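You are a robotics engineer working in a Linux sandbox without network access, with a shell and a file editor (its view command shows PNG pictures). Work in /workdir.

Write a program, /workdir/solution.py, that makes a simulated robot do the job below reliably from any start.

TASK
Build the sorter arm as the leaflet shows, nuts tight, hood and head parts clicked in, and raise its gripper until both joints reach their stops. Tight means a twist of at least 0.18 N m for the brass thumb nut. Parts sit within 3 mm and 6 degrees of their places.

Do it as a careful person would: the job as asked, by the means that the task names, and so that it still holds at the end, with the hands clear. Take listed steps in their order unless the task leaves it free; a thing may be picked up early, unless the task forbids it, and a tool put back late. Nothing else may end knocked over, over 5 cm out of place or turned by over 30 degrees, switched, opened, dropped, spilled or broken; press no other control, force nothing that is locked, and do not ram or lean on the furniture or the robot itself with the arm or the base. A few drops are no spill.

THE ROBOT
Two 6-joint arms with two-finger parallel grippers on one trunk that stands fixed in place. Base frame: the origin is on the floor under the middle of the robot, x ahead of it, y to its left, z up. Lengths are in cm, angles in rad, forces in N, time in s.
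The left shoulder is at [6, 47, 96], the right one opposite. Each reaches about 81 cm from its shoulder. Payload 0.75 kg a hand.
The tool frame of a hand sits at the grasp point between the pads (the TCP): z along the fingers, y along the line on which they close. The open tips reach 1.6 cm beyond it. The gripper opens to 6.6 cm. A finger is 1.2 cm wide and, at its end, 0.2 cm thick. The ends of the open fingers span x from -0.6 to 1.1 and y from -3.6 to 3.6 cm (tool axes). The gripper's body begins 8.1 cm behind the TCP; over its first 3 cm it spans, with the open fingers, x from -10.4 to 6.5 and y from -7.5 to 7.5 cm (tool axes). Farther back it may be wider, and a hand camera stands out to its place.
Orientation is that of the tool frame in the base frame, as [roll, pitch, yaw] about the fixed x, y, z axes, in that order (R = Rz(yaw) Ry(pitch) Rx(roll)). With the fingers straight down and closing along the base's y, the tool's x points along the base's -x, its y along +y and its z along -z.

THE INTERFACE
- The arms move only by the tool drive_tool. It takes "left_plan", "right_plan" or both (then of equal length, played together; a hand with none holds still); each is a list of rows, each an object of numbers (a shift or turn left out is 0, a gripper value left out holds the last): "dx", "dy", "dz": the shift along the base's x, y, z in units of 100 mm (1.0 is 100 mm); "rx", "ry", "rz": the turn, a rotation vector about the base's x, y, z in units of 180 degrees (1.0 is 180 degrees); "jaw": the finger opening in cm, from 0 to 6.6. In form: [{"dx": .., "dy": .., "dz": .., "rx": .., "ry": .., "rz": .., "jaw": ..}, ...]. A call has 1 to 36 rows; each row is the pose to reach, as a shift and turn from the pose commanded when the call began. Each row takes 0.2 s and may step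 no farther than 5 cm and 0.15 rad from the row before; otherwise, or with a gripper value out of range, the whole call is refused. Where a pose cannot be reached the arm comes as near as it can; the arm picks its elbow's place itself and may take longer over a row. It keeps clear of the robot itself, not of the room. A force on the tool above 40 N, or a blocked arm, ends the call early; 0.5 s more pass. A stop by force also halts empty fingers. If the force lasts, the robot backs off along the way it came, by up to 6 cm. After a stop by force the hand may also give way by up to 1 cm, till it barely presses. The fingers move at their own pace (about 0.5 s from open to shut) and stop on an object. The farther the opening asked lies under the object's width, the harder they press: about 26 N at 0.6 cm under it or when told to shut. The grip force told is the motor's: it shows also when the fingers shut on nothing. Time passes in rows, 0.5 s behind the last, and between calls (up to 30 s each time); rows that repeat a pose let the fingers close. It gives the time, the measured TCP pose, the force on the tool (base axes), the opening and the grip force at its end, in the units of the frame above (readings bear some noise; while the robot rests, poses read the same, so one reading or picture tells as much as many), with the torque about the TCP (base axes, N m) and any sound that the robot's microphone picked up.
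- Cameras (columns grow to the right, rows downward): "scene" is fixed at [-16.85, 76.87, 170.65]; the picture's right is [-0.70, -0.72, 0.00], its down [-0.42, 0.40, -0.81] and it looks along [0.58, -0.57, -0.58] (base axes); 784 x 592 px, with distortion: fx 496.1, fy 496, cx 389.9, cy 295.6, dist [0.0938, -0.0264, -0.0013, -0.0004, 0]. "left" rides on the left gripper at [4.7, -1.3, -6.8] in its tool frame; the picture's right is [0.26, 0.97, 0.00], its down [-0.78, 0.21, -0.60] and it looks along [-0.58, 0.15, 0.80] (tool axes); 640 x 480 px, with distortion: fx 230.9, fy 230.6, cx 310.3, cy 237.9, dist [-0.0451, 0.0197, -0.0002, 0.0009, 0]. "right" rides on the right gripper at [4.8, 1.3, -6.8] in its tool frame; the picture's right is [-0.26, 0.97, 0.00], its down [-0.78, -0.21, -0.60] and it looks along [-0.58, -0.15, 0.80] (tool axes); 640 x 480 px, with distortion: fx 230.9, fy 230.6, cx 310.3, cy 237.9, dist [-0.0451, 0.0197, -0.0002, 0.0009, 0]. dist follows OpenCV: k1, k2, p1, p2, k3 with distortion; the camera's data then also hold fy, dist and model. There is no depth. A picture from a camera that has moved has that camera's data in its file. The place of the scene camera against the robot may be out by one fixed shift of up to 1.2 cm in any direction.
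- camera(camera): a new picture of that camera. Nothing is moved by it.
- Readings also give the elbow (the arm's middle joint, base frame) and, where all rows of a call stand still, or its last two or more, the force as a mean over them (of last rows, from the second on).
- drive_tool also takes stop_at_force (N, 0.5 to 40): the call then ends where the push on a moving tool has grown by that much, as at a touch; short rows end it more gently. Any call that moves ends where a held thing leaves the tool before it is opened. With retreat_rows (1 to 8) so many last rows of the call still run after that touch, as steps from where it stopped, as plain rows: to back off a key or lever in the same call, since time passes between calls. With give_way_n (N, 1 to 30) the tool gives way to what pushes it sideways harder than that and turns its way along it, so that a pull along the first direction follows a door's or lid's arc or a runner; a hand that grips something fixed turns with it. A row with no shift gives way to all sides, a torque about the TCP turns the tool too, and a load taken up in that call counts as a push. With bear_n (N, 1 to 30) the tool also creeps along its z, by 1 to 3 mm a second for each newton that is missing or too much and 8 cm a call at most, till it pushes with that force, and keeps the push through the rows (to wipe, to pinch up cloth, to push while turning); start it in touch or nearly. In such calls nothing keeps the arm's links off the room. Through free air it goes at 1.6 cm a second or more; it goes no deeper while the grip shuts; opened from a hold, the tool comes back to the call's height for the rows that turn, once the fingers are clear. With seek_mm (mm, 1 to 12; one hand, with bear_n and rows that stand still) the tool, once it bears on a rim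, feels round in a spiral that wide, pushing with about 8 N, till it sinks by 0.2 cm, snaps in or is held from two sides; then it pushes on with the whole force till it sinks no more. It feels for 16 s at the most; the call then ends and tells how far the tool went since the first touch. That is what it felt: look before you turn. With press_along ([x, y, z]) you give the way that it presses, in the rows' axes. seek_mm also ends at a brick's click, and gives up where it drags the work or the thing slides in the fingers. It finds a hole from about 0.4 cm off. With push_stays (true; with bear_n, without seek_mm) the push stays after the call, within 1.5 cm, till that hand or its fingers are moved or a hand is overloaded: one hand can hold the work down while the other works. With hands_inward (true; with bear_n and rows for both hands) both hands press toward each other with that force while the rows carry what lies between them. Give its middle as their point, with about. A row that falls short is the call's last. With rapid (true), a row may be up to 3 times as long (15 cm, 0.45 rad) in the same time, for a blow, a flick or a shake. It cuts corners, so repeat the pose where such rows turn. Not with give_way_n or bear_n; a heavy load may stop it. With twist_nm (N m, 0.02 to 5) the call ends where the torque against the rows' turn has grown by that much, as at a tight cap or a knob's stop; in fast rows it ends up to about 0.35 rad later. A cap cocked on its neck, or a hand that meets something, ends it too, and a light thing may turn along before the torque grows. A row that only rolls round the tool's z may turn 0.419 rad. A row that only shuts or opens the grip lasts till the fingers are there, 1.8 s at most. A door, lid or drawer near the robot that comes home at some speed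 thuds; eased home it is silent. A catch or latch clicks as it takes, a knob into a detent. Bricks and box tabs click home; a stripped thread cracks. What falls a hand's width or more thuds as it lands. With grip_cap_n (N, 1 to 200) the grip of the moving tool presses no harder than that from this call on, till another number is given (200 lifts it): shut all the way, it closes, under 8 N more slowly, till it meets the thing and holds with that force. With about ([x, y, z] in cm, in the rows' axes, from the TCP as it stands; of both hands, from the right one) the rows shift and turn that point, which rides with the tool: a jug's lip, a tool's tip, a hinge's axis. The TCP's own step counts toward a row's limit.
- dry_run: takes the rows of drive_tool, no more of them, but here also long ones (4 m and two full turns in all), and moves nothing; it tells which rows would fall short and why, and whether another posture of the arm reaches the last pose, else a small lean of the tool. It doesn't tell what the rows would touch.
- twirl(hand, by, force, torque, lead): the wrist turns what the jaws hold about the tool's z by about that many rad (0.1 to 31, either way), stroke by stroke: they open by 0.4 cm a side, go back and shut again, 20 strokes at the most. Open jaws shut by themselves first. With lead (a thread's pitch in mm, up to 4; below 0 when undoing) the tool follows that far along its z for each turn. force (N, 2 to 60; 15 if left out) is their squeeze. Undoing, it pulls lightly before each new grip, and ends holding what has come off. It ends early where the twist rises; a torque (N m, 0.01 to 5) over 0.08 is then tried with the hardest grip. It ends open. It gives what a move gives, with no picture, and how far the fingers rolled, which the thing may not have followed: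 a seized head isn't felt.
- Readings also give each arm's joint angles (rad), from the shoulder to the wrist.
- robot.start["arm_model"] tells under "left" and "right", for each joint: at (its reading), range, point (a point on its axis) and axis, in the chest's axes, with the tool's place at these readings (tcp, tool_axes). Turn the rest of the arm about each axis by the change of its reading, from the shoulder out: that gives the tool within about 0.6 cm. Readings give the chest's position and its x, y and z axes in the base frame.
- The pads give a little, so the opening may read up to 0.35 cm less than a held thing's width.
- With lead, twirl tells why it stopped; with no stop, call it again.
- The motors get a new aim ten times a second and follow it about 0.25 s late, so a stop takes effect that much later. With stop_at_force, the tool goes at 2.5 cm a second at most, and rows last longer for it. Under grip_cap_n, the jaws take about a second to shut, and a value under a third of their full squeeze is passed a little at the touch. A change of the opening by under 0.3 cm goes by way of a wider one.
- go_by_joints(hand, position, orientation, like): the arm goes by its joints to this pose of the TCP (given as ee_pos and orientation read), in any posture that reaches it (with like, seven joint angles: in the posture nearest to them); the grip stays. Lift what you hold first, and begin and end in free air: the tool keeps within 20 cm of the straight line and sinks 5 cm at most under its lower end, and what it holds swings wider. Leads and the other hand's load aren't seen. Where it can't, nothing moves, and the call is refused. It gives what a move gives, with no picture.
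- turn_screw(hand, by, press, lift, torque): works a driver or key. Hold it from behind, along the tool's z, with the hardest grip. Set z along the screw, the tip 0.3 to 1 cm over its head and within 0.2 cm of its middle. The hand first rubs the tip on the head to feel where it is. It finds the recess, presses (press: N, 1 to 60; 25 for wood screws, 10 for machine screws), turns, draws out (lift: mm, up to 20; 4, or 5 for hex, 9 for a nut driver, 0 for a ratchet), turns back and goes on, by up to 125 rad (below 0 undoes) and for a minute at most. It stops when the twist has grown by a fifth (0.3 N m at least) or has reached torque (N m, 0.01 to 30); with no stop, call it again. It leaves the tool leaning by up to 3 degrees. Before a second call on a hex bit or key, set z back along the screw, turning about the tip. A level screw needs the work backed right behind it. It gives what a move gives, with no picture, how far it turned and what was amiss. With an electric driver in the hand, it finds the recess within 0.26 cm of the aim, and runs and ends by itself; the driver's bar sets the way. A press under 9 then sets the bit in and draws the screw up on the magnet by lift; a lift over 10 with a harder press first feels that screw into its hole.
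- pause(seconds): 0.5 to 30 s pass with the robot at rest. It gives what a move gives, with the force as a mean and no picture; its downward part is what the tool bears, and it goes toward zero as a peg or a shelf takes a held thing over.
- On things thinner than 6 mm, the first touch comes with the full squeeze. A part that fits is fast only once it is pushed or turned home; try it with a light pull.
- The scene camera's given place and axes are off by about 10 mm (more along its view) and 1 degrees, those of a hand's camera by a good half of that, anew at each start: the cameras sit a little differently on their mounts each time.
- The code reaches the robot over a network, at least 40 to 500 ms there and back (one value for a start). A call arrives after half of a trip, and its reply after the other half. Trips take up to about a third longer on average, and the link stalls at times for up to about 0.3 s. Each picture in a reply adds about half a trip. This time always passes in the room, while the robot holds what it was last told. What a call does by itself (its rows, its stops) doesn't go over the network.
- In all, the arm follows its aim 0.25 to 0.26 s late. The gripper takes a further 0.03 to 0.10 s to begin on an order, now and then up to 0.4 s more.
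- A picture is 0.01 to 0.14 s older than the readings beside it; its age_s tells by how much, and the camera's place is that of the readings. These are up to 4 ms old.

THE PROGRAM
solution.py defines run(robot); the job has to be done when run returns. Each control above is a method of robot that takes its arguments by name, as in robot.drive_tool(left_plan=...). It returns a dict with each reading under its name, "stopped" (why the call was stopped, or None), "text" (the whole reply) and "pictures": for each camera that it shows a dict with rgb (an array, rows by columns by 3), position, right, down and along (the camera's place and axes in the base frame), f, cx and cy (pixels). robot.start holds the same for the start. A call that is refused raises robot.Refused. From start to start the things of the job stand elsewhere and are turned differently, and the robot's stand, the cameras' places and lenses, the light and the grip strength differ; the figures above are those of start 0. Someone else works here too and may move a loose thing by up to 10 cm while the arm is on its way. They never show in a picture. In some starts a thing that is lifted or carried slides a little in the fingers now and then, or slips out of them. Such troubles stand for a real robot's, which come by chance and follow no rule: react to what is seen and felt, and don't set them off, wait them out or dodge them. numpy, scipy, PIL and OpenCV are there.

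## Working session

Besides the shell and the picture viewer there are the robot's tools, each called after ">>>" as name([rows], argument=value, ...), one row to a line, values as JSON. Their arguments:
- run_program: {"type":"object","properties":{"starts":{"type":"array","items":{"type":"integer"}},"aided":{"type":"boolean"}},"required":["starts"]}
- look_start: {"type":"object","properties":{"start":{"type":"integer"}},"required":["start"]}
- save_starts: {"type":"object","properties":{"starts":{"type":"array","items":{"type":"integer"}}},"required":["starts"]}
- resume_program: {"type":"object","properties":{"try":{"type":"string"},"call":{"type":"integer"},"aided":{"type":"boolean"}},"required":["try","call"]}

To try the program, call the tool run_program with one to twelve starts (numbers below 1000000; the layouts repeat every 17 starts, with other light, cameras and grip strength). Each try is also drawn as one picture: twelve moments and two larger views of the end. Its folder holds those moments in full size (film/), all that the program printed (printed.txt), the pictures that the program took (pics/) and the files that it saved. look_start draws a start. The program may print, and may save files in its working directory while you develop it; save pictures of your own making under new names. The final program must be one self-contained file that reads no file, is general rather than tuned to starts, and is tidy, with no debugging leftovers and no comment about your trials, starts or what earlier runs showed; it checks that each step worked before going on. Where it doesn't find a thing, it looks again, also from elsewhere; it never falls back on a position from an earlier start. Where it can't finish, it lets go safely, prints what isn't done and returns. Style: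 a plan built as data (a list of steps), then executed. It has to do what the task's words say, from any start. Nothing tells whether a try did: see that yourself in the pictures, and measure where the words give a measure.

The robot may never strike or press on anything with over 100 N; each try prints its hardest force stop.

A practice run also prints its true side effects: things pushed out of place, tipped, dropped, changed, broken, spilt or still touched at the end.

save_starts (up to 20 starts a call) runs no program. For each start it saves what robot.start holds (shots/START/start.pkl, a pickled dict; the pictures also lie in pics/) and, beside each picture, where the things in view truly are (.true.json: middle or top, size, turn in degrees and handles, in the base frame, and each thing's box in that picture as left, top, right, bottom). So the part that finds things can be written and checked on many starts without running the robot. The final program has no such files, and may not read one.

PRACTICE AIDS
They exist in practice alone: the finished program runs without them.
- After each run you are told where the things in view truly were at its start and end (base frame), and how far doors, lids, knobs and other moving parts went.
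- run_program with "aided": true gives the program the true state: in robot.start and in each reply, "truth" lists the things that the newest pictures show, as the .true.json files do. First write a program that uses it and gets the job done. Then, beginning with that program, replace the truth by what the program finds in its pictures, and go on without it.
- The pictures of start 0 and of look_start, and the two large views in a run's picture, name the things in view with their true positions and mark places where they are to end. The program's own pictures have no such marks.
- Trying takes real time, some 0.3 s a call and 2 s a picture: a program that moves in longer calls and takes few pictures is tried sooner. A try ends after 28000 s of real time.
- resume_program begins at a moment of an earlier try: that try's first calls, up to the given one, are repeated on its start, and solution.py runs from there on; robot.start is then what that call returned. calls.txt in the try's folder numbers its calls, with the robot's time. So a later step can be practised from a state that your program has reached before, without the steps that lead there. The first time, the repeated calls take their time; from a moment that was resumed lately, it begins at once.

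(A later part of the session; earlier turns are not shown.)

```bash
cd /workdir && cat src/d_vision.py
```

```text
# ---------------------------------------------------------------- pictures and model fitting

def ramp(value, zero, one):
    return np.clip((value - zero) / (one - zero), 0, 1)


def darkness(light):
    return ramp(np.log(light + 0.03), 0.2, -2.0)


def golden(warm, sunny):
    return ramp(sunny, 0.20, 0.90) * ramp(warm, 0.58, 0.38) * ramp(warm, -0.45, -0.20)


# How much a colour looks like a material, from warm = log(R/G), sunny = log(G/B) and light (the desk: 0, 0, 1).
LOOKS = {
    ORANGE: lambda warm, sunny, light: ramp(warm, 0.17, 0.68) * ramp(sunny, 0.15, 0.55),
    BRASS: lambda warm, sunny, light: golden(warm, sunny) * ramp(light, 0.1, 0.6),
    KNURL: lambda warm, sunny, light: golden(warm, sunny),
    YELLOW: lambda warm, sunny, light: golden(warm, sunny) * ramp(light, 0.1, 0.4),
    RED: lambda warm, sunny, light: ramp(warm, 0.35, 0.80) * ramp(sunny, 0.90, 0.50),
    BLUE: lambda warm, sunny, light: ramp(sunny, -0.25, -0.65) * ramp(warm, 0.0, -0.20),
    GREEN: lambda warm, sunny, light: ramp(warm, -0.20, -0.65) * ramp(sunny, -0.15, 0.15),
    BLACK: lambda warm, sunny, light: ramp(np.log(light + 0.03), -0.35, -2.0) * ramp(np.hypot(warm, sunny), 1.05, 0.7),
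    HOLE: lambda warm, sunny, light: 1.3 * darkness(light),
    WHITE: lambda warm, sunny, light: ramp(light, 0.40, 0.75) * ramp(np.hypot(warm, sunny), 0.45, 0.25),
    GLASS: lambda warm, sunny, light: ramp(warm, -0.03, -0.10) * ramp(light, 0.2, 0.3) * ramp(np.hypot(warm, sunny), 0.75, 0.55),
}


class Picture:
    """Geometry works in the camera's frame and in ideal picture coordinates (x/z, y/z)."""

    def __init__(self, data, tint=None):
        self.rgb = cv2.GaussianBlur(data['rgb'].astype(np.float32), (0, 0), 0.6)
        self.focal = float(data['f'])
        self.matrix = np.array([[data['f'], 0, data['cx']], [0, data.get('fy', data['f']), data['cy']], [0, 0, 1.0]])
        self.distortion = np.array(data.get('dist', np.zeros(5)), float)
        self.size = np.array(self.rgb.shape[1::-1])
        red, green, blue = np.moveaxis(np.log(self.rgb + 8), 2, 0)
        bright = self.rgb.max(2)
        warm, sunny, light = red - green, green - blue, bright / np.percentile(bright[::4, ::4], 85)
        if tint is None:
            desk = (light > 0.8) & (np.hypot(warm, sunny) < 0.55)
            tint = np.median(warm[desk]), np.median(sunny[desk])
        self.tint = tint
        self.colours = warm - tint[0], sunny - tint[1], light
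        self.maps = {}

    def looks(self, material):
        if material not in self.maps:
            self.maps[material] = LOOKS[material](*self.colours).astype(np.float32)
        return self.maps[material]

    def bare(self):
        """1 where the picture shows a light, even surface of the desk's colour."""
        warm, sunny, light = self.colours
        shade = cv2.GaussianBlur(np.log(light + 0.03), (0, 0), 1.0)
        slope = np.hypot(cv2.Sobel(shade, cv2.CV_32F, 1, 0), cv2.Sobel(shade, cv2.CV_32F, 0, 1)) / 8
        return ((light > 0.45) & (np.hypot(warm, sunny) < 0.16) & (slope < 0.035)).astype(np.float32)

    def pixels(self, ideal):
        x, y = ideal[..., 0], ideal[..., 1]
        k1, k2, p1, p2, k3 = self.distortion
        r2 = np.minimum(x * x + y * y, 5.0)
        gain = 1 + r2 * (k1 + r2 * (k2 + r2 * k3))
        x, y = x * gain + 2 * p1 * x * y + p2 * (r2 + 2 * x * x), y * gain + p1 * (r2 + 2 * y * y) + 2 * p2 * x * y
        return np.stack([x * self.matrix[0, 0] + self.matrix[0, 2], y * self.matrix[1, 1] + self.matrix[1, 2]], -1)

    def rays(self, pixels):
        ideal = cv2.undistortPoints(np.asarray(pixels, float).reshape(-1, 1, 2), self.matrix, self.distortion)
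        return rays_of(ideal.reshape(-1, 2))

    def shows(self, points, margin=4):
        at = self.pixels(ideal_of(points))
        return (points[:, 2] > 1) & ((at >= margin) & (at <= self.size - 1 - margin)).all(1)


def ideal_of(points):
    return points[:, :2] / np.maximum(points[:, 2:], 1e-3)


def rays_of(ideal):
    return unit(np.c_[ideal, np.ones(len(ideal))])


def sample(image, pixels):
    pixels = pixels.astype(np.float32)
    return cv2.remap(image, pixels[..., 0], pixels[..., 1], cv2.INTER_LINEAR, borderMode=cv2.BORDER_REPLICATE)


class Outline:
    """Points on the visible edges of a posed solid, with the material on either side of each."""

    def __init__(self, picture, solid, frame, others=(), spacing=3.0):
        edges = solid.edges
        a, b = solid.corners[edges[:, 0]], solid.corners[edges[:, 1]]
        eye = inv(frame)[:3, 3]
        first, second = [((eye - a) * solid.normals[edges[:, k]]).sum(1) > 0 for k in (2, 3)]
        a, b = apply(frame, a), apply(frame, b)
        usable = np.where(edges[:, 5] > 0, first != second, first | second)
        counts = np.linalg.norm(ideal_of(a) - ideal_of(b), axis=1) * picture.focal / spacing
        counts = np.minimum(counts + (np.arange(len(counts)) * 0.618) % 1, 90).astype(int) * usable
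        edge = np.repeat(np.arange(len(edges)), counts)
        share = (np.arange(len(edge)) - (np.cumsum(counts) - counts)[edge] + 0.5) / counts[edge]
        points = a[edge] + (b - a)[edge] * share[:, None]
        side = unit(np.cross(points, (b - a)[edge]))
        outward = (solid.normals[edges[edge, 2]] + solid.normals[edges[edge, 3]]) @ frame[:3, :3].T
        side *= np.where((side * outward).sum(1) < 0, -1, 1)[:, None]
        keep = np.flatnonzero(picture.shows(points))
        ideal, normal = ideal_of(points[keep]), unit(side[keep, :2])
        step = normal * 1.3 / picture.focal
        depth, material, which = (v.reshape(3, -1) for v in cast_all(
            [(solid, frame), *others], rays_of(np.r_[ideal, ideal - step, ideal + step])))
        limit = np.linalg.norm(points[keep], axis=1) - 0.08
        covered = ((which[1:] > 0) & (depth[1:] < limit - 0.3)).any(0) | (material[1:] == FINGER).any(0) & (solid.materials[0] != FINGER)
        good = (depth[0] > limit) & ~covered & (material[1] != material[2]) & (material[1:] != PLAIN).all(0)
        good = np.flatnonzero(good)
        good = np.delete(good, cKDTree(ideal[good]).query_pairs(0.55 * spacing / picture.focal, output_type='ndarray')[:, 1])
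        keep = keep[good]
        self.edge, self.share, self.normal = edge[keep], share[keep], normal[good]
        self.points = apply(inv(frame), points[keep])
        self.inner, self.outer = (np.where(m == FINGER, BLACK, m) for m in material[1:, good])
        self.telling = np.isin(self.inner, list(LOOKS)).astype(int) + np.isin(self.outer, list(LOOKS))
        self.telling[(self.inner == WHITE) & (self.outer == NOTHING) | (self.inner + self.outer == BRASS + KNURL) & np.isin(self.inner, (BRASS, KNURL))] = 0

    def contrast(self, picture, pixels):
        """Inner material's look minus outer material's look at rows of pixels, a row for each point."""
        result = np.zeros(pixels.shape[:2], np.float32)
        for material in set(self.inner) | set(self.outer):
            if material in LOOKS:
                sign = (self.inner == material).astype(int) - (self.outer == material)
                rows = np.flatnonzero(sign * self.telling)
                if len(rows):
                    result[rows] += sign[rows, None] * sample(picture.looks(material), pixels[rows])
        return result / np.maximum(self.telling, 1)[:, None]

    def measure(self, picture, frame, reach):
        """Offset (px) along each normal of the edge in the picture, and how good a match that edge is."""
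        ideal = ideal_of(apply(frame, self.points))
        steps = np.arange(-reach - 2, reach + 3)
        pixels = picture.pixels(ideal[:, None] + self.normal[:, None] * steps[:, None] / picture.focal)
        colour = sample(picture.rgb, pixels)
        slope = np.linalg.norm(colour[:, 2:] - colour[:, :-2], axis=2)
        before, here, after = slope[:, :-2], slope[:, 1:-1], slope[:, 2:]
        contrast = self.contrast(picture, pixels)
        match = np.clip(1.5 * (contrast[:, :-4] - contrast[:, 4:]), 0, 1)
        match[self.telling == 0] = 0.3 if reach <= 3 else 0.15 if reach <= 6 else 0
        quality = match * ramp(here / (colour[:, 2:-2].max(2) + 60), 0.03, 0.11) * ((here >= before) & (here > after))
        best = (quality * np.exp(-0.7 * (steps[2:-2] / reach) ** 2)).argmax(1)
        rows = np.arange(len(best))
        before, here, after = before[rows, best], here[rows, best], after[rows, best]
        fraction = np.clip(0.5 * (after - before) / np.maximum(2 * here - before - after, 1e-3), -0.5, 0.5)
        return best - reach + fraction, quality[rows, best]

    def best_shift(self, picture, frame, reach, step=2):
        """The shift in the picture (px) at which the materials match best, and the mean match there."""
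        axis = np.arange(-reach, reach + 1, step)
        shifts = np.stack(np.meshgrid(axis, axis), -1).reshape(-1, 2)
        ideal = ideal_of(apply(frame, self.points))
        sides = [self.contrast(picture, picture.pixels(ideal + self.normal * k / picture.focal)[:, None] + shifts) for k in (-2, 2)]
        score = (sides[0] - sides[1]).sum(0) / max(np.count_nonzero(self.telling), 1)
        best = (score * (1 - 0.1 * (shifts ** 2).sum(1) / reach ** 2)).argmax()
        return shifts[best], float(score[best])


class Fit:
    """Fits a solid's pose in the camera's frame. The pose may leave the guess by a step (shift, turn) taken
    in the frame hinge, with the given standard deviations."""

    def __init__(self, picture, solid, guess, hinge, spread, others=(), search=0, reaches=(6, 4, 3, 2), spacing=3.0, start=np.zeros(6)):
        self.guess, self.hinge, self.step = guess, hinge, start
        self.prior = np.diag(1 / np.array(spread, float) ** 2)
        self.frame, self.information = self.placed(), self.prior
        self.count = self.found = self.score = self.merit = self.evidence = 0
        if search:
            outline = Outline(picture, solid, self.frame, others, 1.5 * spacing)
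            if np.count_nonzero(outline.telling) < 8:
                return
            shift, _ = outline.best_shift(picture, self.frame, search, 2 if search <= 24 else 3)
            self.solve(picture, outline, outline.normal @ shift, 0.2 * (outline.telling > 0), 20.0)
        for reach in reaches:
            self.outline = outline = Outline(picture, solid, self.frame, others, spacing)
            if len(outline.points) < 6:
                return
            offset, quality = outline.measure(picture, self.frame, reach)
            self.agree = (np.abs(self.solve(picture, outline, offset, quality, 0.3 * reach)) < 1.1) * ramp(quality, 0.05, 0.4)
        telling = outline.telling > 0
        self.count, self.found = np.count_nonzero(telling), float(self.agree[telling].sum())
        self.score = self.found / max(self.count, 1)
        self.merit = (self.found + self.agree[~telling].sum()) / max(self.count + 0.6 * np.count_nonzero(~telling), 1)
        self.evidence = self.agree.sum() - 0.4 * self.count - 0.25 * np.count_nonzero(~telling) - self.step @ self.prior @ self.step

    def placed(self):
        return self.hinge @ pose(self.step[:3], rot(self.step[3:])) @ inv(self.hinge) @ self.guess

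    def solve(self, picture, outline, offset, weight, tolerance):
        target = (ideal_of(apply(self.frame, outline.points)) * outline.normal).sum(1) * picture.focal + offset
        axes = self.hinge[:3, :3]
        for turn in range(5):
            points = apply(self.frame, outline.points)
            along = (ideal_of(points) * outline.normal).sum(1)
            error = target - along * picture.focal
            rate = np.c_[outline.normal, -along] * (picture.focal / points[:, 2:])
            arm = points - apply(self.hinge, self.step[:3])
            slopes = np.c_[rate @ axes, np.cross(arm, rate) @ axes]
            weighted = slopes.T * (0.6 * weight / (1 + (error / (tolerance * max(1, 3 - turn))) ** 2) ** 2)
            self.information = weighted @ slopes + self.prior
            change = np.linalg.solve(self.information, weighted @ error - self.prior @ self.step)
            self.step = np.r_[self.step[:3] + change[:3], rotvec(rot(change[3:]) @ rot(self.step[3:]))]
            self.frame = self.placed()
        return error - slopes @ change

    def doubt(self, point):
        """Standard deviation, along the hinge's axes, of a point given in the camera's frame."""
        arm = apply(inv(self.hinge), point) - self.step[:3]
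        slopes = np.c_[np.eye(3), np.cross(np.eye(3), arm).T]
        return np.sqrt(np.diag(slopes @ np.linalg.inv(self.information) @ slopes.T))
```

```bash
cd /workdir && cat src/e_arm.py
```

```text
# ---------------------------------------------------------------- the arms

class Trouble(Exception):
    """A step didn't go as planned."""


class Arm:
    """One arm. Poses are those of the true fingers; errors holds what the joint readings leave out:
    six joint offsets, a shift of the shoulder and a shift of the tool."""

    MAX_STRETCH = 60.25

    def __init__(self, robot, side):
        self.robot, self.side = robot, side
        self.sign = 1 if side == 'left' else -1
        self.chain = Chain((6, 47 * self.sign, 96), -self.sign)
        self.errors = np.zeros(12)
        self.held = self.grasp = self.in_hand = None
        self.bias, self.clicks = np.zeros(6), 0
        self.take(robot.start)
        self.aim = self.order = self.sense = self.command = None
        data = robot.start['pictures'][side]
        left, _, right = np.linalg.svd(np.array([data['right'], data['down'], data['along']], float).T)
        self.mount = inv(self.reading) @ pose(data['position'], left @ right)
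        self.relax()

    def take(self, reply):
        def value(name):
            return reply[f'{self.side}_{name}']
        self.reply = reply
        self.reading = pose(value('ee_pos'), Rotation.from_euler('xyz', value('orientation')).as_matrix())
        self.angles = self.chain.inverse(self.reading, np.array(value('joint angles'))[[0, 1, 3, 4, 5, 6]])
        self.gap, self.force = value('finger_gap'), np.array(value('wrist_force'))
        self.twist = -float(self.reading[:3, 2] @ value('torque'))
        heard = str(reply.get('heard'))
        self.clicks += heard.count('snap') - heard.count('pop')

    def relax(self):
        """Lets the arm rest where it is without pushing, and fixes the commanded pose there."""
        self.aim, self.sense = self.angles, np.zeros(6)
        self.order = self.order_for(self.aim)
        self.command = self.pose_for(self.order)
        try:
            self.take(self.robot.go_by_joints(
                hand=self.side, position=self.command[:3, 3].tolist(), like=self.reply[f'{self.side}_joint angles'],
                orientation=Rotation.from_matrix(self.command[:3, :3]).as_euler('xyz').tolist()))
            fixed = not self.reply['stopped']
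        except self.robot.Refused:
            fixed = False
        if not fixed:
            self.command = self.reading

    def order_for(self, angles):
        """The joint order that brings the readings to these angles, against sag and friction."""
        reach = norm((self.chain.links(angles)[1][3] - self.chain.shoulder)[:2])
        friction = np.array([0.0022, 0.003 + 0.00024 * reach, 0.006, 0.002, 0.0025, 0.0025])
        order = angles + friction * self.sense - (0, 0.00042 * reach, 0.007, 0, 0, 0)
        order[2] = max(order[2], ELBOW_SKEW + 0.06)
        return order

    def tool_at(self, angles, errors=None):
        errors = self.errors if errors is None else errors
        return shifted(self.chain.forward(angles + errors[:6]), errors[6:9]) @ pose(errors[9:])

    @property
    def tool(self):
        return self.tool_at(self.angles)

    def angles_for(self, tool):
        """The readings at which the fingers have this pose, or None if it is out of reach."""
        tool = shifted(tool @ pose(-self.errors[9:]), -self.errors[6:9])
        angles = self.chain.inverse(tool) - self.errors[:6]
        bend = angles[2] - ELBOW_SKEW
        inside = (angles > JOINT_LOW).all() and (angles < JOINT_HIGH).all() and angles[4] > 0.15 and bend > 0.13
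        return angles if inside and self.chain.stretch(tool) < self.MAX_STRETCH else None

    def pose_for(self, order):
        return nudged(self.chain.forward(order), self.bias)

    def rows_through(self, orders, pace):
        """Poses that lead through the joint orders in steps of at most pace (cm)."""
        poses, last = [], self.order
        for order in orders:
            for count in itertools.count(1):
                leg = [self.pose_for(q) for q in np.linspace(last, order, count + 1)]
                steps = [difference(b, a) for a, b in zip(leg, leg[1:])]
                if all(norm(step[:3]) < pace and norm(step[3:]) < min(0.125, 0.06 * pace) for step in steps):
                    break
            poses += leg[1:]
            last = order
        return poses

    def send(self, poses, jaw=None, **options):
        """Plays the poses; gives the reason if the robot stopped on the way."""
        for first in range(0, len(poses), 36):
            rows = []
            for goal in poses[first:first + 36]:
                step = difference(goal, self.command) / (10, 10, 10, math.pi, math.pi, math.pi)
                rows.append(dict(zip(('dx', 'dy', 'dz', 'rx', 'ry', 'rz'), step.tolist()), **({} if jaw is None else {'jaw': jaw})))
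            self.take(self.robot.drive_tool(**{self.side + '_plan': rows}, **options))
            self.command = goal
            stopped = self.reply['stopped'] or 'hand out of reach' in self.reply['text'] and f'the {self.side} arm fell short'
            if stopped:
                self.relax()
                return stopped
        return None

    def follow(self, path, pace=3.0, free=True, jaw=None, **options):
        """Drives the readings along a path of joint angles. In free air the remaining error is learnt."""
        orders = []
        for angles in path:
            self.sense = np.where(np.abs(angles - self.aim) > 0.0015, np.sign(angles - self.aim), self.sense)
            self.aim = angles
            orders.append(self.order_for(angles))
        poses = self.rows_through(orders, pace)
        self.order = orders[-1]
        stopped = self.send(poses + poses[-1:], jaw, **options)
        if free and not stopped and self.force[2] > 13:
            self.relax()
            return f'something is in the way of the {self.side} hand'
        if free and not stopped:
            error = difference(self.reading, self.chain.forward(self.aim))
            shares = 0.35 + 0.5 * np.array([ramp(norm(error[:3]), 0.1, 0.4), ramp(norm(error[3:]), 0.005, 0.02)])
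            self.bias = self.bias - np.repeat(shares, 3) * error
        return stopped

    def line(self, *goals):
        """Joint angles along straight lines from the aim through the goals."""
        path, last = [], self.tool_at(self.aim)
        for goal in goals:
            step = difference(goal, last)
            count = int(max(norm(step[:3]) / 1.2, norm(step[3:]) / 0.1)) + 1
            path += [self.angles_for(nudged(last, step * (k + 1) / count)) for k in range(count)]
            last = goal
        if path[-1] is None:
            raise Trouble(f'the {self.side} arm does not reach')
        return [angles for angles in path if angles is not None]

    def glide(self, *goals, pace=1.25, **options):
        return self.follow(self.line(*goals), pace, **options)

    def settle(self, goal, tolerance=0.08, tries=3):
        """Comes down on the goal again and again, so that friction acts alike, till the fingers are there."""
        for _ in range(tries):
            error = difference(self.tool, goal)
            if norm(error[:2]) < tolerance and abs(error[2]) < 2.5 * tolerance and norm(error[3:]) < 0.15 * tolerance:
                break
            top = raised(goal, 1.0)
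            top = top if self.angles_for(top) is not None else goal
            stopped = self.glide(top, goal)
            if stopped:
                raise Trouble(stopped)

    def touch_down(self, goal, deepest):
        """Goes down, from a little above the goal's height to deepest below it, till something bears the hand."""
        unloaded = self.force[2]
        for depth in np.arange(0, deepest + 0.3, 0.4):
            stopped = self.glide(raised(goal, -depth), pace=0.6, free=False)
            lag = self.tool[2, 3] - goal[2, 3] + depth
            if stopped or lag > 0.7 or lag > 0.1 and self.force[2] > unloaded + 3:
                return True
        return False

    @property
    def rolled(self):
        return self.chain.sign * self.aim[5]

    def roll(self, angle, rest=2, **options):
        """Turns the last joint alone (above 0: clockwise as the hand sees it)."""
        count = int(abs(angle) / 0.4) + 1
        poses = [self.command @ pose(axes=rot_z(angle * (k + 1) / count)) for k in range(count)]
        step = np.array([0, 0, 0, 0, 0, self.chain.sign * angle])
        self.aim, self.order = self.aim + step, self.order + step
        return self.send(poses + poses[-1:] * rest, **options)

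    def grip(self, jaw, squeeze=200):
        self.send([self.command] * 3, float(min(jaw, WIDE_OPEN)), grip_cap_n=squeeze)


class Calibration:
    """A Kalman filter over both arms' errors and the base's place (x, y, z, yaw), fed with sightings of the base."""

    ARM_SPREAD = [0.02, 0.02, 0.02, 0.05, 0.05, 0.05, 0.5, 0.5, 0.5, 0.1, 0.1, 0.1]
    WOBBLE = np.array([0.08, 0.08, 0.08, 0.003, 0.003, 0.003])

    def __init__(self, arms):
        self.arms = arms
        self.state = np.r_[arms[0].errors, arms[1].errors, 0, 0, DESK + FEET, 0]
        self.covariance = np.diag(np.r_[self.ARM_SPREAD, self.ARM_SPREAD, 1, 1, 0.1, 1] ** 2)

    def base(self, state=None):
        x, y, z, yaw = (self.state if state is None else state)[24:]
        return pose((x, y, z), rot_z(yaw))

    def restart_base(self, frame):
        for index, value, spread in ((24, frame[0, 3], 10), (25, frame[1, 3], 10), (27, yaw_of(frame), 0.5)):
            self.state[index] = value
            self.covariance[index] = self.covariance[:, index] = 0
            self.covariance[index, index] = spread ** 2

    def loosen_base(self, distance):
        self.covariance[24:, 24:] += np.diag((distance * np.array([1, 1, 0, 0.06])) ** 2)

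    def update(self, arm, angles, fit):
        """Takes in a fit of the base; gives the likeliest pose of the base in that camera's frame."""
        first = 12 * self.arms.index(arm)

        def sighted(values):
            eye = arm.tool_at(angles, values[first:first + 12]) @ pose(values[28:31], rot(values[31:])) @ arm.mount
            return inv(eye) @ self.base(values[:28])

        def misfit(values):
            return difference(inv(fit.hinge) @ sighted(values) @ inv(fit.frame) @ fit.hinge, np.eye(4))

        start = values = np.r_[self.state, np.zeros(6)]
        covariance = np.diag(np.r_[np.zeros(24), 0.02, 0.02, 0, 0.0005, self.WOBBLE] ** 2)
        covariance[:28, :28] += self.covariance
        for _ in range(3):
            error = misfit(values)
            slopes = np.array([(misfit(values + 1e-5 * axis) - error) / 1e-5 for axis in np.eye(34)]).T
            gain = covariance @ slopes.T @ np.linalg.inv(slopes @ covariance @ slopes.T + 4 * np.linalg.inv(fit.information))
            values = start - gain @ (error + slopes @ (start - values))
        self.state, self.covariance = values[:28], (covariance - gain @ slopes @ covariance)[:28, :28]
        for number, each in enumerate(self.arms):
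            each.errors = self.state[12 * number:12 * number + 12]
        return sighted(values)
```

```bash
cd /workdir && cat src/f_world.py
```

```text
# ---------------------------------------------------------------- what is on the desk

HALF_TURN, PINCH = pose(axes=rot_z(math.pi)), pose((0, 0, 1.0))


@dataclass(eq=False)
class Thing:
    solid: Solid
    frame: np.ndarray
    kind: Kind = None
    seat: Seat = None
    sureness: float = 0.0


def clearance(solid, frame, things, within=2.5):
    return min([within] + [gap_between(solid, inv(thing.frame) @ frame, thing.solid, within) for thing in things])


def tipped_over(kind, frame, turn):
    """The part's pose after that turn about its core."""
    return pose(apply(frame, kind.core), rot(turn) @ frame[:3, :3]) @ pose(-kind.core)


def levelled(kind, frame):
    return tipped_over(kind, frame, np.cross(frame[:3, 2], UP) / np.sinc(tilt_of(frame) / math.pi))


class View:
    """A hand camera's picture, with the arm's readings at that moment."""

    def __init__(self, arm, data, tint):
        self.arm, self.angles, self.gap = arm, arm.angles, round(arm.gap, 2)
        self.picture = Picture(data, tint)

    @property
    def eye(self):
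        return self.arm.tool_at(self.angles) @ self.arm.mount

    def blockers(self, things=()):
        into = inv(self.eye)
        return [(fingers(self.gap), inv(self.arm.mount))] + [(thing.solid, into @ thing.frame) for thing in things]

    def onto(self, pixels, height):
        """Where the pixels' rays meet a level plane."""
        eye = self.eye
        rays = self.picture.rays(pixels) @ eye[:3, :3].T
        return eye[:3, 3] + rays * ((height - eye[2, 3]) / np.minimum(rays[:, 2:], -1e-3))


def fit_mount(view):
    """The camera's place on the hand, from the outline of the fingers."""
    mount = view.arm.mount
    fits = [Fit(view.picture, fingers(view.gap), inv(shifted(mount, (x, 0, z))), inv(mount), [0.6] * 3 + [0.005] * 3,
                search=36, reaches=(12, 10, 8, 5, 3)) for x in (-0.4, 0.4) for z in (-0.7, 0, 0.7)]
    return max(fits, key=lambda fit: fit.score)


def base_guesses(view, count=8):
    """Places on the desk at which the base's orange pieces would best cover the picture's orange."""
    orange = cv2.GaussianBlur(view.picture.looks(ORANGE), (0, 0), 5)
    orange = np.minimum(orange, 0.3) - 0.5 * np.minimum(cv2.GaussianBlur(orange, (0, 0), 18), 0.3)
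    marks = np.array([middle for middle, material in zip(BASE.middles, BASE.materials) if material == ORANGE])
    marks = np.r_[marks, rectangle((PAD_X - 2, PAD_X + 2), (FRONT_Y - 1, FRONT_Y + 1), 1.9)]
    places = np.array([(x, y, DESK + FEET) for x in np.arange(25, 66, 1.2) for y in np.arange(-25, 32, 1.2)])
    into, found = inv(view.eye), []
    for yaw in np.arange(0, 360, 6) * DEG:
        points = apply(into, (places[:, None] + marks @ rot_z(yaw).T).reshape(-1, 3))
        pixels = view.picture.pixels(ideal_of(points)).reshape(len(places), -1, 2)
        scores = (sample(orange, pixels) * view.picture.shows(points).reshape(len(places), -1)).sum(1)
        found += [(scores[k], pose(places[k], rot_z(yaw))) for k in np.argsort(-scores)[:12]]
    guesses = []
    for _, frame in sorted(found, key=lambda item: -item[0]):
        if all(norm(difference(frame, other) * (1, 1, 1, 0, 0, 12)) > 2.4 for other in guesses):
            guesses.append(frame)
            if len(guesses) == count:
                break
    return guesses


def blobs(view, colour, blockers):
    """Middle (px) and area (px) of each patch of that colour which the known things don't explain."""
    look = cv2.GaussianBlur(view.picture.looks(colour), (0, 0), 1.0)
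    mask = cv2.morphologyEx((look > 0.5).astype(np.uint8), cv2.MORPH_OPEN, np.ones((3, 3), np.uint8))
    rows, columns = np.nonzero(mask[::2, ::2])
    if len(rows):
        known = np.zeros(mask[::2, ::2].shape, np.uint8)
        known[rows, columns] = cast_all(blockers, view.picture.rays(2 * np.c_[columns, rows]))[2] >= 0
        mask[cv2.dilate(cv2.resize(known, mask.shape[::-1], interpolation=cv2.INTER_NEAREST), np.ones((7, 7), np.uint8)) > 0] = 0
    mask = cv2.morphologyEx(mask, cv2.MORPH_CLOSE, np.ones((5, 5), np.uint8))
    _, _, stats, middles = cv2.connectedComponentsWithStats(mask)
    return [(middle, stat[4]) for middle, stat in zip(middles[1:], stats[1:]) if stat[4] >= 20]


def fit_loose(view, kind, frame, blockers, spread, search=0, reaches=(4, 3, 2), start=np.zeros(6)):
    """Fits a part that lies about; spread is along and about the desk's axes. Gives the fit and the part's pose."""
    eye = view.eye
    hinge = inv(eye) @ pose(apply(frame, kind.core))
    distance = norm(hinge[:3, 3])
    fit = Fit(view.picture, kind.solid, inv(eye) @ frame, hinge, spread, blockers, search, reaches, min(3.0, max(1.5, 45 / distance)), start)
    return fit, eye @ fit.frame


def turn_fits(view, kind, pixel, floor, blockers, keep=3):
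    """The best fits of a part that stands upright on the floor behind that pixel, turned in any way."""
    eye, trials = view.eye, []
    place = view.onto(pixel, floor + kind.core[2])[0]
    distance = norm(place - eye[:3, 3])
    search = int(min(24, 300 / distance))
    for yaw in np.arange(0, 360 / kind.folds, 15) * DEG:
        frame = pose(place, rot_z(yaw)) @ pose(-kind.core)
        outline = Outline(view.picture, kind.solid, inv(eye) @ frame, blockers, 110 / distance)
        if np.count_nonzero(outline.telling) > 8:
            trials.append((outline.best_shift(view.picture, inv(eye) @ frame, search)[1], frame))
    trials.sort(key=lambda trial: -trial[0])
    return [fit_loose(view, kind, frame, blockers, [2, 2, 0.4, 0.04, 0.04, 0.3], search, (4, 3, 3, 2)) for _, frame in trials[:keep]]


class Bench:
    """The robot's arms and all that is known about the things in front of them."""

    def __init__(self, robot):
        self.robot = robot
        self.arms = [Arm(robot, 'left'), Arm(robot, 'right')]
        self.calibration = Calibration(self.arms)
        self.tints = {}
        self.base = Thing(BASE, self.calibration.base())
        self.parts, self.mistakes, self.setbacks = [], [], []
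        self.landmarks, self.shares = BASE, np.zeros(2)

    @property
    def desk(self):
        return self.calibration.base()[2, 3] - FEET

    @property
    def clicks(self):
        return sum(arm.clicks for arm in self.arms)

    def loose(self, kind):
        return [part for part in self.parts if part.kind is kind and not part.seat]

    def part_in(self, seat):
        return next((part for part in self.parts if part.seat is seat), None)

    def missing(self):
        return [kind for kind in KINDS.values() if sum(part.kind is kind for part in self.parts) < kind.number]

    def look(self, arm):
        data = self.robot.camera(camera=arm.side)['pictures'][arm.side]
        view = View(arm, data, self.tints.get(arm.side))
        self.tints[arm.side] = view.picture.tint
        if arm.held:
            arm.held.frame = arm.tool @ arm.in_hand
        mark('look')  # dev
        return view

    def move_base(self, frame):
        for part in self.parts:
            if part.seat:
                part.frame = frame @ inv(self.base.frame) @ part.frame
        self.base.frame = frame

    def renew_landmarks(self):
        """The parts that are in place help to find the base."""
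        seated = [part for part in self.parts if part.seat and part.kind.colour != GLASS]
        self.landmarks = Solid(self.base.solid.pieces + [
            piece for part in seated for piece in moved(inv(self.base.frame) @ part.frame, part.solid.pieces)])

    def move_joints(self, shares):
        """Takes the kit's arm, with the parts in its head, to be raised by these shares of its joints' ranges."""
        base = self.base.frame
        for part in filter(None, map(self.part_in, HEAD_POCKETS)):
            part.frame = base @ lifted(shares)[1] @ inv(base @ lifted(self.shares)[1]) @ part.frame
        self.shares, self.base.solid = shares, base_solid(shares)
        self.renew_landmarks()

    def sight_head(self, view):
        """Finds how far the kit's arm is raised; gives the head's distance from its end position, or None if it isn't seen."""
        base = inv(view.eye) @ self.base.frame
        head = Solid(forearm_pieces() + [piece for seat in HEAD_POCKETS if self.part_in(seat)
                                         for piece in moved(seat.frame, KINDS[seat.kind].solid.pieces)])

        def fit_at(shares):
            guess = base @ lifted(np.array(shares))[1]
            return Fit(view.picture, head, guess, guess @ pose(HEAD_MIDDLE), [1.5, 0.15, 1.5, 0.01, 0.05, 0.01], view.blockers(), 27, (8, 6, 4, 3, 2))

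        fit = fit_at(self.shares)
        if fit.score < 0.5:
            fit = max([fit, *map(fit_at, itertools.product(np.linspace(0, 1, 7), np.linspace(0, 1, 4)))], key=lambda each: each.evidence)
        keep('head', view, fit)  # dev
        if fit.score < 0.35 or fit.found < 15:
            return None
        seen = inv(base) @ fit.frame @ pose(HEAD_MIDDLE)

        def misfit(shares):
            return difference(seen, lifted(np.array(shares))[1] @ pose(HEAD_MIDDLE))[[0, 2, 4]] * (1, 1, 8)

        self.move_joints(np.array(min(itertools.product(np.linspace(0, 1, 41), repeat=2), key=lambda shares: norm(misfit(shares)))))
        note(' head', fit.score, fit.found, self.shares * JOINT_RANGES / DEG, misfit((1, 1)), joints_now())  # dev
        return norm(misfit((1, 1))[:2])

    def accept_base(self, view, fit):
        sighted = self.calibration.update(view.arm, view.angles, fit)
        self.move_base(view.eye @ sighted)

    def search_base(self, view):
        """Looks for the base anywhere in the picture."""
        fits = []
        for frame in base_guesses(view):
            guess = inv(view.eye) @ frame
            fits.append(Fit(view.picture, BASE, guess, guess, [2, 2, 2, 0.08, 0.08, 0.1], view.blockers(),
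                            search=10, reaches=(10, 8, 6, 5, 4, 3, 2)))
        fit = max(fits, key=lambda each: each.found)
        if fit.score < 0.4 or fit.found < 50:
            return None
        self.calibration.restart_base(view.eye @ fit.frame)
        self.accept_base(view, fit)
        return fit

    def fit_base(self, view):
        """Fits the base near its known place; it looks wider only if much of it should show and doesn't."""
        guess, hinge = inv(view.eye) @ self.calibration.base(), inv(view.arm.mount)
        blockers = view.blockers([part for part in self.parts if part.kind.colour == GLASS or not part.seat])
        spread = np.array([1, 1, 1, 0.05, 0.05, 0.05])
        fit = Fit(view.picture, self.landmarks, guess, hinge, 0.25 * spread, blockers)
        for search, reaches in ((21, (10, 8, 6, 4, 3, 2)), (39, (12, 10, 8, 6, 4, 3, 2))):
            if fit.score < 0.6 and fit.count > 80:
                wider = Fit(view.picture, self.landmarks, guess, hinge, 0.8 * spread, blockers, search, reaches)
                fit = wider if wider.score > 0.45 and wider.found > 1.15 * fit.found else fit
        keep('base', view, fit)  # dev
        return fit if fit.score > 0.33 and fit.found > 12 else None

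    def sight_base(self, view):
        """Refines the calibration by a picture taken in free air."""
        fit = self.fit_base(view)
        if fit:
            surprise = norm(difference(view.eye @ fit.frame, self.calibration.base())[:2])
            if self.parts and surprise > 0.6:
                self.calibration.loosen_base(0.3 * surprise)
            self.accept_base(view, fit)
        return fit

    def near(self, view, place, radius, things):
        """The things that may hide something at that place."""
        eye = view.eye[:3, 3]
        line = np.linspace(eye, place, 12)
        return [thing for thing in things if thing.solid.distance(apply(inv(thing.frame), line), radius + 2).min() < radius + 2]

    def spots(self, views, colour, known, reach):
        """Patches of a colour within the working area, grouped by place: lists of (area, view, pixel)."""
        groups = []
        for view in views:
            for pixel, area in blobs(view, colour, view.blockers(known)):
                place = view.onto(pixel, self.desk + 1.8)[0]
                ahead, aside = np.abs(place - self.base.frame[:3, 3])[:2]
                size = area * (norm(place - view.eye[:3, 3]) / view.picture.focal) ** 2
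                if ahead < reach and aside < reach + 49 and 0.8 < size < 70:
                    group = next((group for middle, group in groups if norm(middle - place) < 2.0), None)
                    if group is None:
                        groups.append((place, group := []))
                    group.append((area, view, pixel))
        return [(place, sorted(group, key=lambda spot: -spot[0])) for place, group in groups]

    def weigh(self, views, kind, frame, known):
        """How well a part at that pose agrees with all the views, and the pose refined by them."""
        merits, weights, steps = [0.3], [25.0], [np.zeros(6)]
        for view in views:
            core = apply(frame, kind.core)
            if view.picture.shows(apply(inv(view.eye), core[None]))[0] and norm(core - view.eye[:3, 3]) < 48:
                blockers = view.blockers(self.near(view, core, kind.radius, known))
                fit, found = fit_loose(view, kind, frame, blockers, [0.3, 0.3, 0.3, 0.04, 0.04, 0.05], 4, (3, 2))
                merits.append(fit.merit)
                weights.append(fit.count)
                steps.append(difference(found, frame))
        step = np.average(steps, axis=0, weights=np.array(weights) * np.array(merits) ** 3)
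        return np.average(merits, weights=weights), nudged(frame, step)

    def candidates(self, views, kinds, known, reach):
        """Each way to read a patch in the views as one of these kinds of part: (merit, part), the best first."""
        found = []
        for colour in {kind.colour for kind in kinds}:
            for place, group in self.spots(views, colour, known, reach):
                for kind in (kind for kind in kinds if kind.colour == colour):
                    fits = [each for _, view, pixel in group[:2] for each in turn_fits(
                        view, kind, pixel, self.desk + 0.4, view.blockers(self.near(view, place, kind.radius, known)))]
                    frames = [frame for fit, frame in sorted(fits, key=lambda each: -each[0].merit)[:4] if fit.merit > 0.35]
                    tried = []
                    for frame in frames + [frame @ HALF_TURN for frame in frames[:kind.folds == 1]]:
                        if all(norm(difference(frame, other) * (1, 1, 1, 3, 3, 3)) > 0.7 for other in tried):
                            tried.append(frame)
                            merit, frame = self.weigh(views, kind, frame, known)
                            merit -= 0.1 * sum(other is kind and norm(at - frame[:3, 3]) < 1.5 for other, at in self.mistakes)
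                            found.append((merit, Thing(kind.solid, frame, kind)))
        return sorted(found, key=lambda each: -each[0])

    def take_stock(self, views, reach=21):
        """Adds the parts that the views show and that aren't known yet; no two of them share a place on the desk."""
        for _ in range(2):
            count = len(self.parts)
            for merit, part in self.candidates(views, self.missing(), [self.base] + self.parts, reach):
                beside = [Thing(other.solid, raised(other.frame, part.frame[2, 3] - other.frame[2, 3])) for other in self.parts]
                if merit > 0.4 and part.kind in self.missing() and clearance(part.solid, part.frame, beside) > -0.2:
                    self.parts.append(part)
            if len(self.parts) == count:
                break

    def fit_part(self, view, part, frame, slack):
        """Fits a part within about slack (cm) of that pose. It stands level unless the picture says otherwise."""
        kind = part.kind
        others = [thing for thing in [self.base] + self.parts if thing is not part]
        blockers = view.blockers(self.near(view, apply(frame, kind.core), kind.radius, others))
        turn = 0.03 + 0.08 * slack
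        starts = [np.array([0, 0, z * min(slack, 0.5), 0, 0, yaw * turn]) for z, yaw in ((0, 0), (1, 0), (-1, 0), (0, 1), (0, -1))]

        def best(guess, tipping):
            spread = [slack, slack, 0.15 + 0.3 * slack, tipping, tipping, turn]
            fits = [fit_loose(view, kind, guess, blockers, spread, 0, (4, 3, 2))]
            fits += [fit_loose(view, kind, guess, blockers, spread, int(10 + 24 * slack), (8, 6, 4, 3, 2), start) for start in starts]
            return max(fits, key=lambda each: each[0].evidence)

        fit, found = best(levelled(kind, frame), 0.012)
        guesses = [found, frame]
        if slack > 1 and fit.merit < 0.75:
            guesses += [tipped_over(kind, found, 20 * DEG * rot_z(heading)[0]) for heading in np.arange(0, 360, 60) * DEG]
        tipped, tipped_frame = max((best(guess, turn) for guess in guesses), key=lambda each: each[0].evidence)
        if tilt_of(tipped_frame) > 2.5 * DEG and tipped.evidence > fit.evidence + 0.1 * fit.count:
            return tipped, tipped_frame
        return fit, found

    def sight_part(self, view, part, slack):
        fit, frame = self.fit_part(view, part, part.frame, slack)
        keep('part', view, fit)  # dev
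        if fit.merit < 0.25:
            return None
        part.frame = frame
        return fit

    def check_turn(self, view, part, fit):
        """Weighs whether a part that was just sighted lies the other way round, and if so turns it in the mind."""
        if part.kind.folds == 1:
            other, frame = self.fit_part(view, part, part.frame @ HALF_TURN, 0.3)
            part.sureness += fit.evidence - other.evidence
            note(' turn', fit.merit, other.merit, fit.evidence, other.evidence)  # dev
            if part.sureness < 0:
                part.frame, part.sureness = frame, -part.sureness
                raise Trouble('it lies the other way round')

    def sight_held(self, view):
        """Fits the part in the fingers. It stays close to how it was gripped unless the picture shows that it slid."""
        arm, into = view.arm, inv(view.arm.mount)

        def fit_within(search, shift, turn):
            spread = shift, 0.05, shift, min(turn, 0.03), turn, max(0.03, 0.5 * turn)
            return Fit(view.picture, arm.held.solid, into @ arm.gripped, into @ PINCH, spread, view.blockers(), search, (8, 6, 4, 3, 2))

        fit = firm = fit_within(0, 0.15, 0.008)
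        for search, shift, turn in ((0, 0.3, 0.1), (12, 0.3, 0.1), (30, 0.6, 0.25)):
            if fit.merit < (0.6 if search else 0.85):
                wider = fit_within(search, shift, turn)
                fit = wider if wider.evidence > fit.evidence + 0.1 * fit.count + 3 else fit
        keep('held', view, fit)  # dev
        fit.level = int(fit is not firm)  # dev
        if fit.merit > 0.3:
            arm.in_hand = arm.mount @ fit.frame
            arm.held.frame = arm.tool @ arm.in_hand
            if fit is not firm:
                arm.gripped = arm.in_hand
        return fit
```

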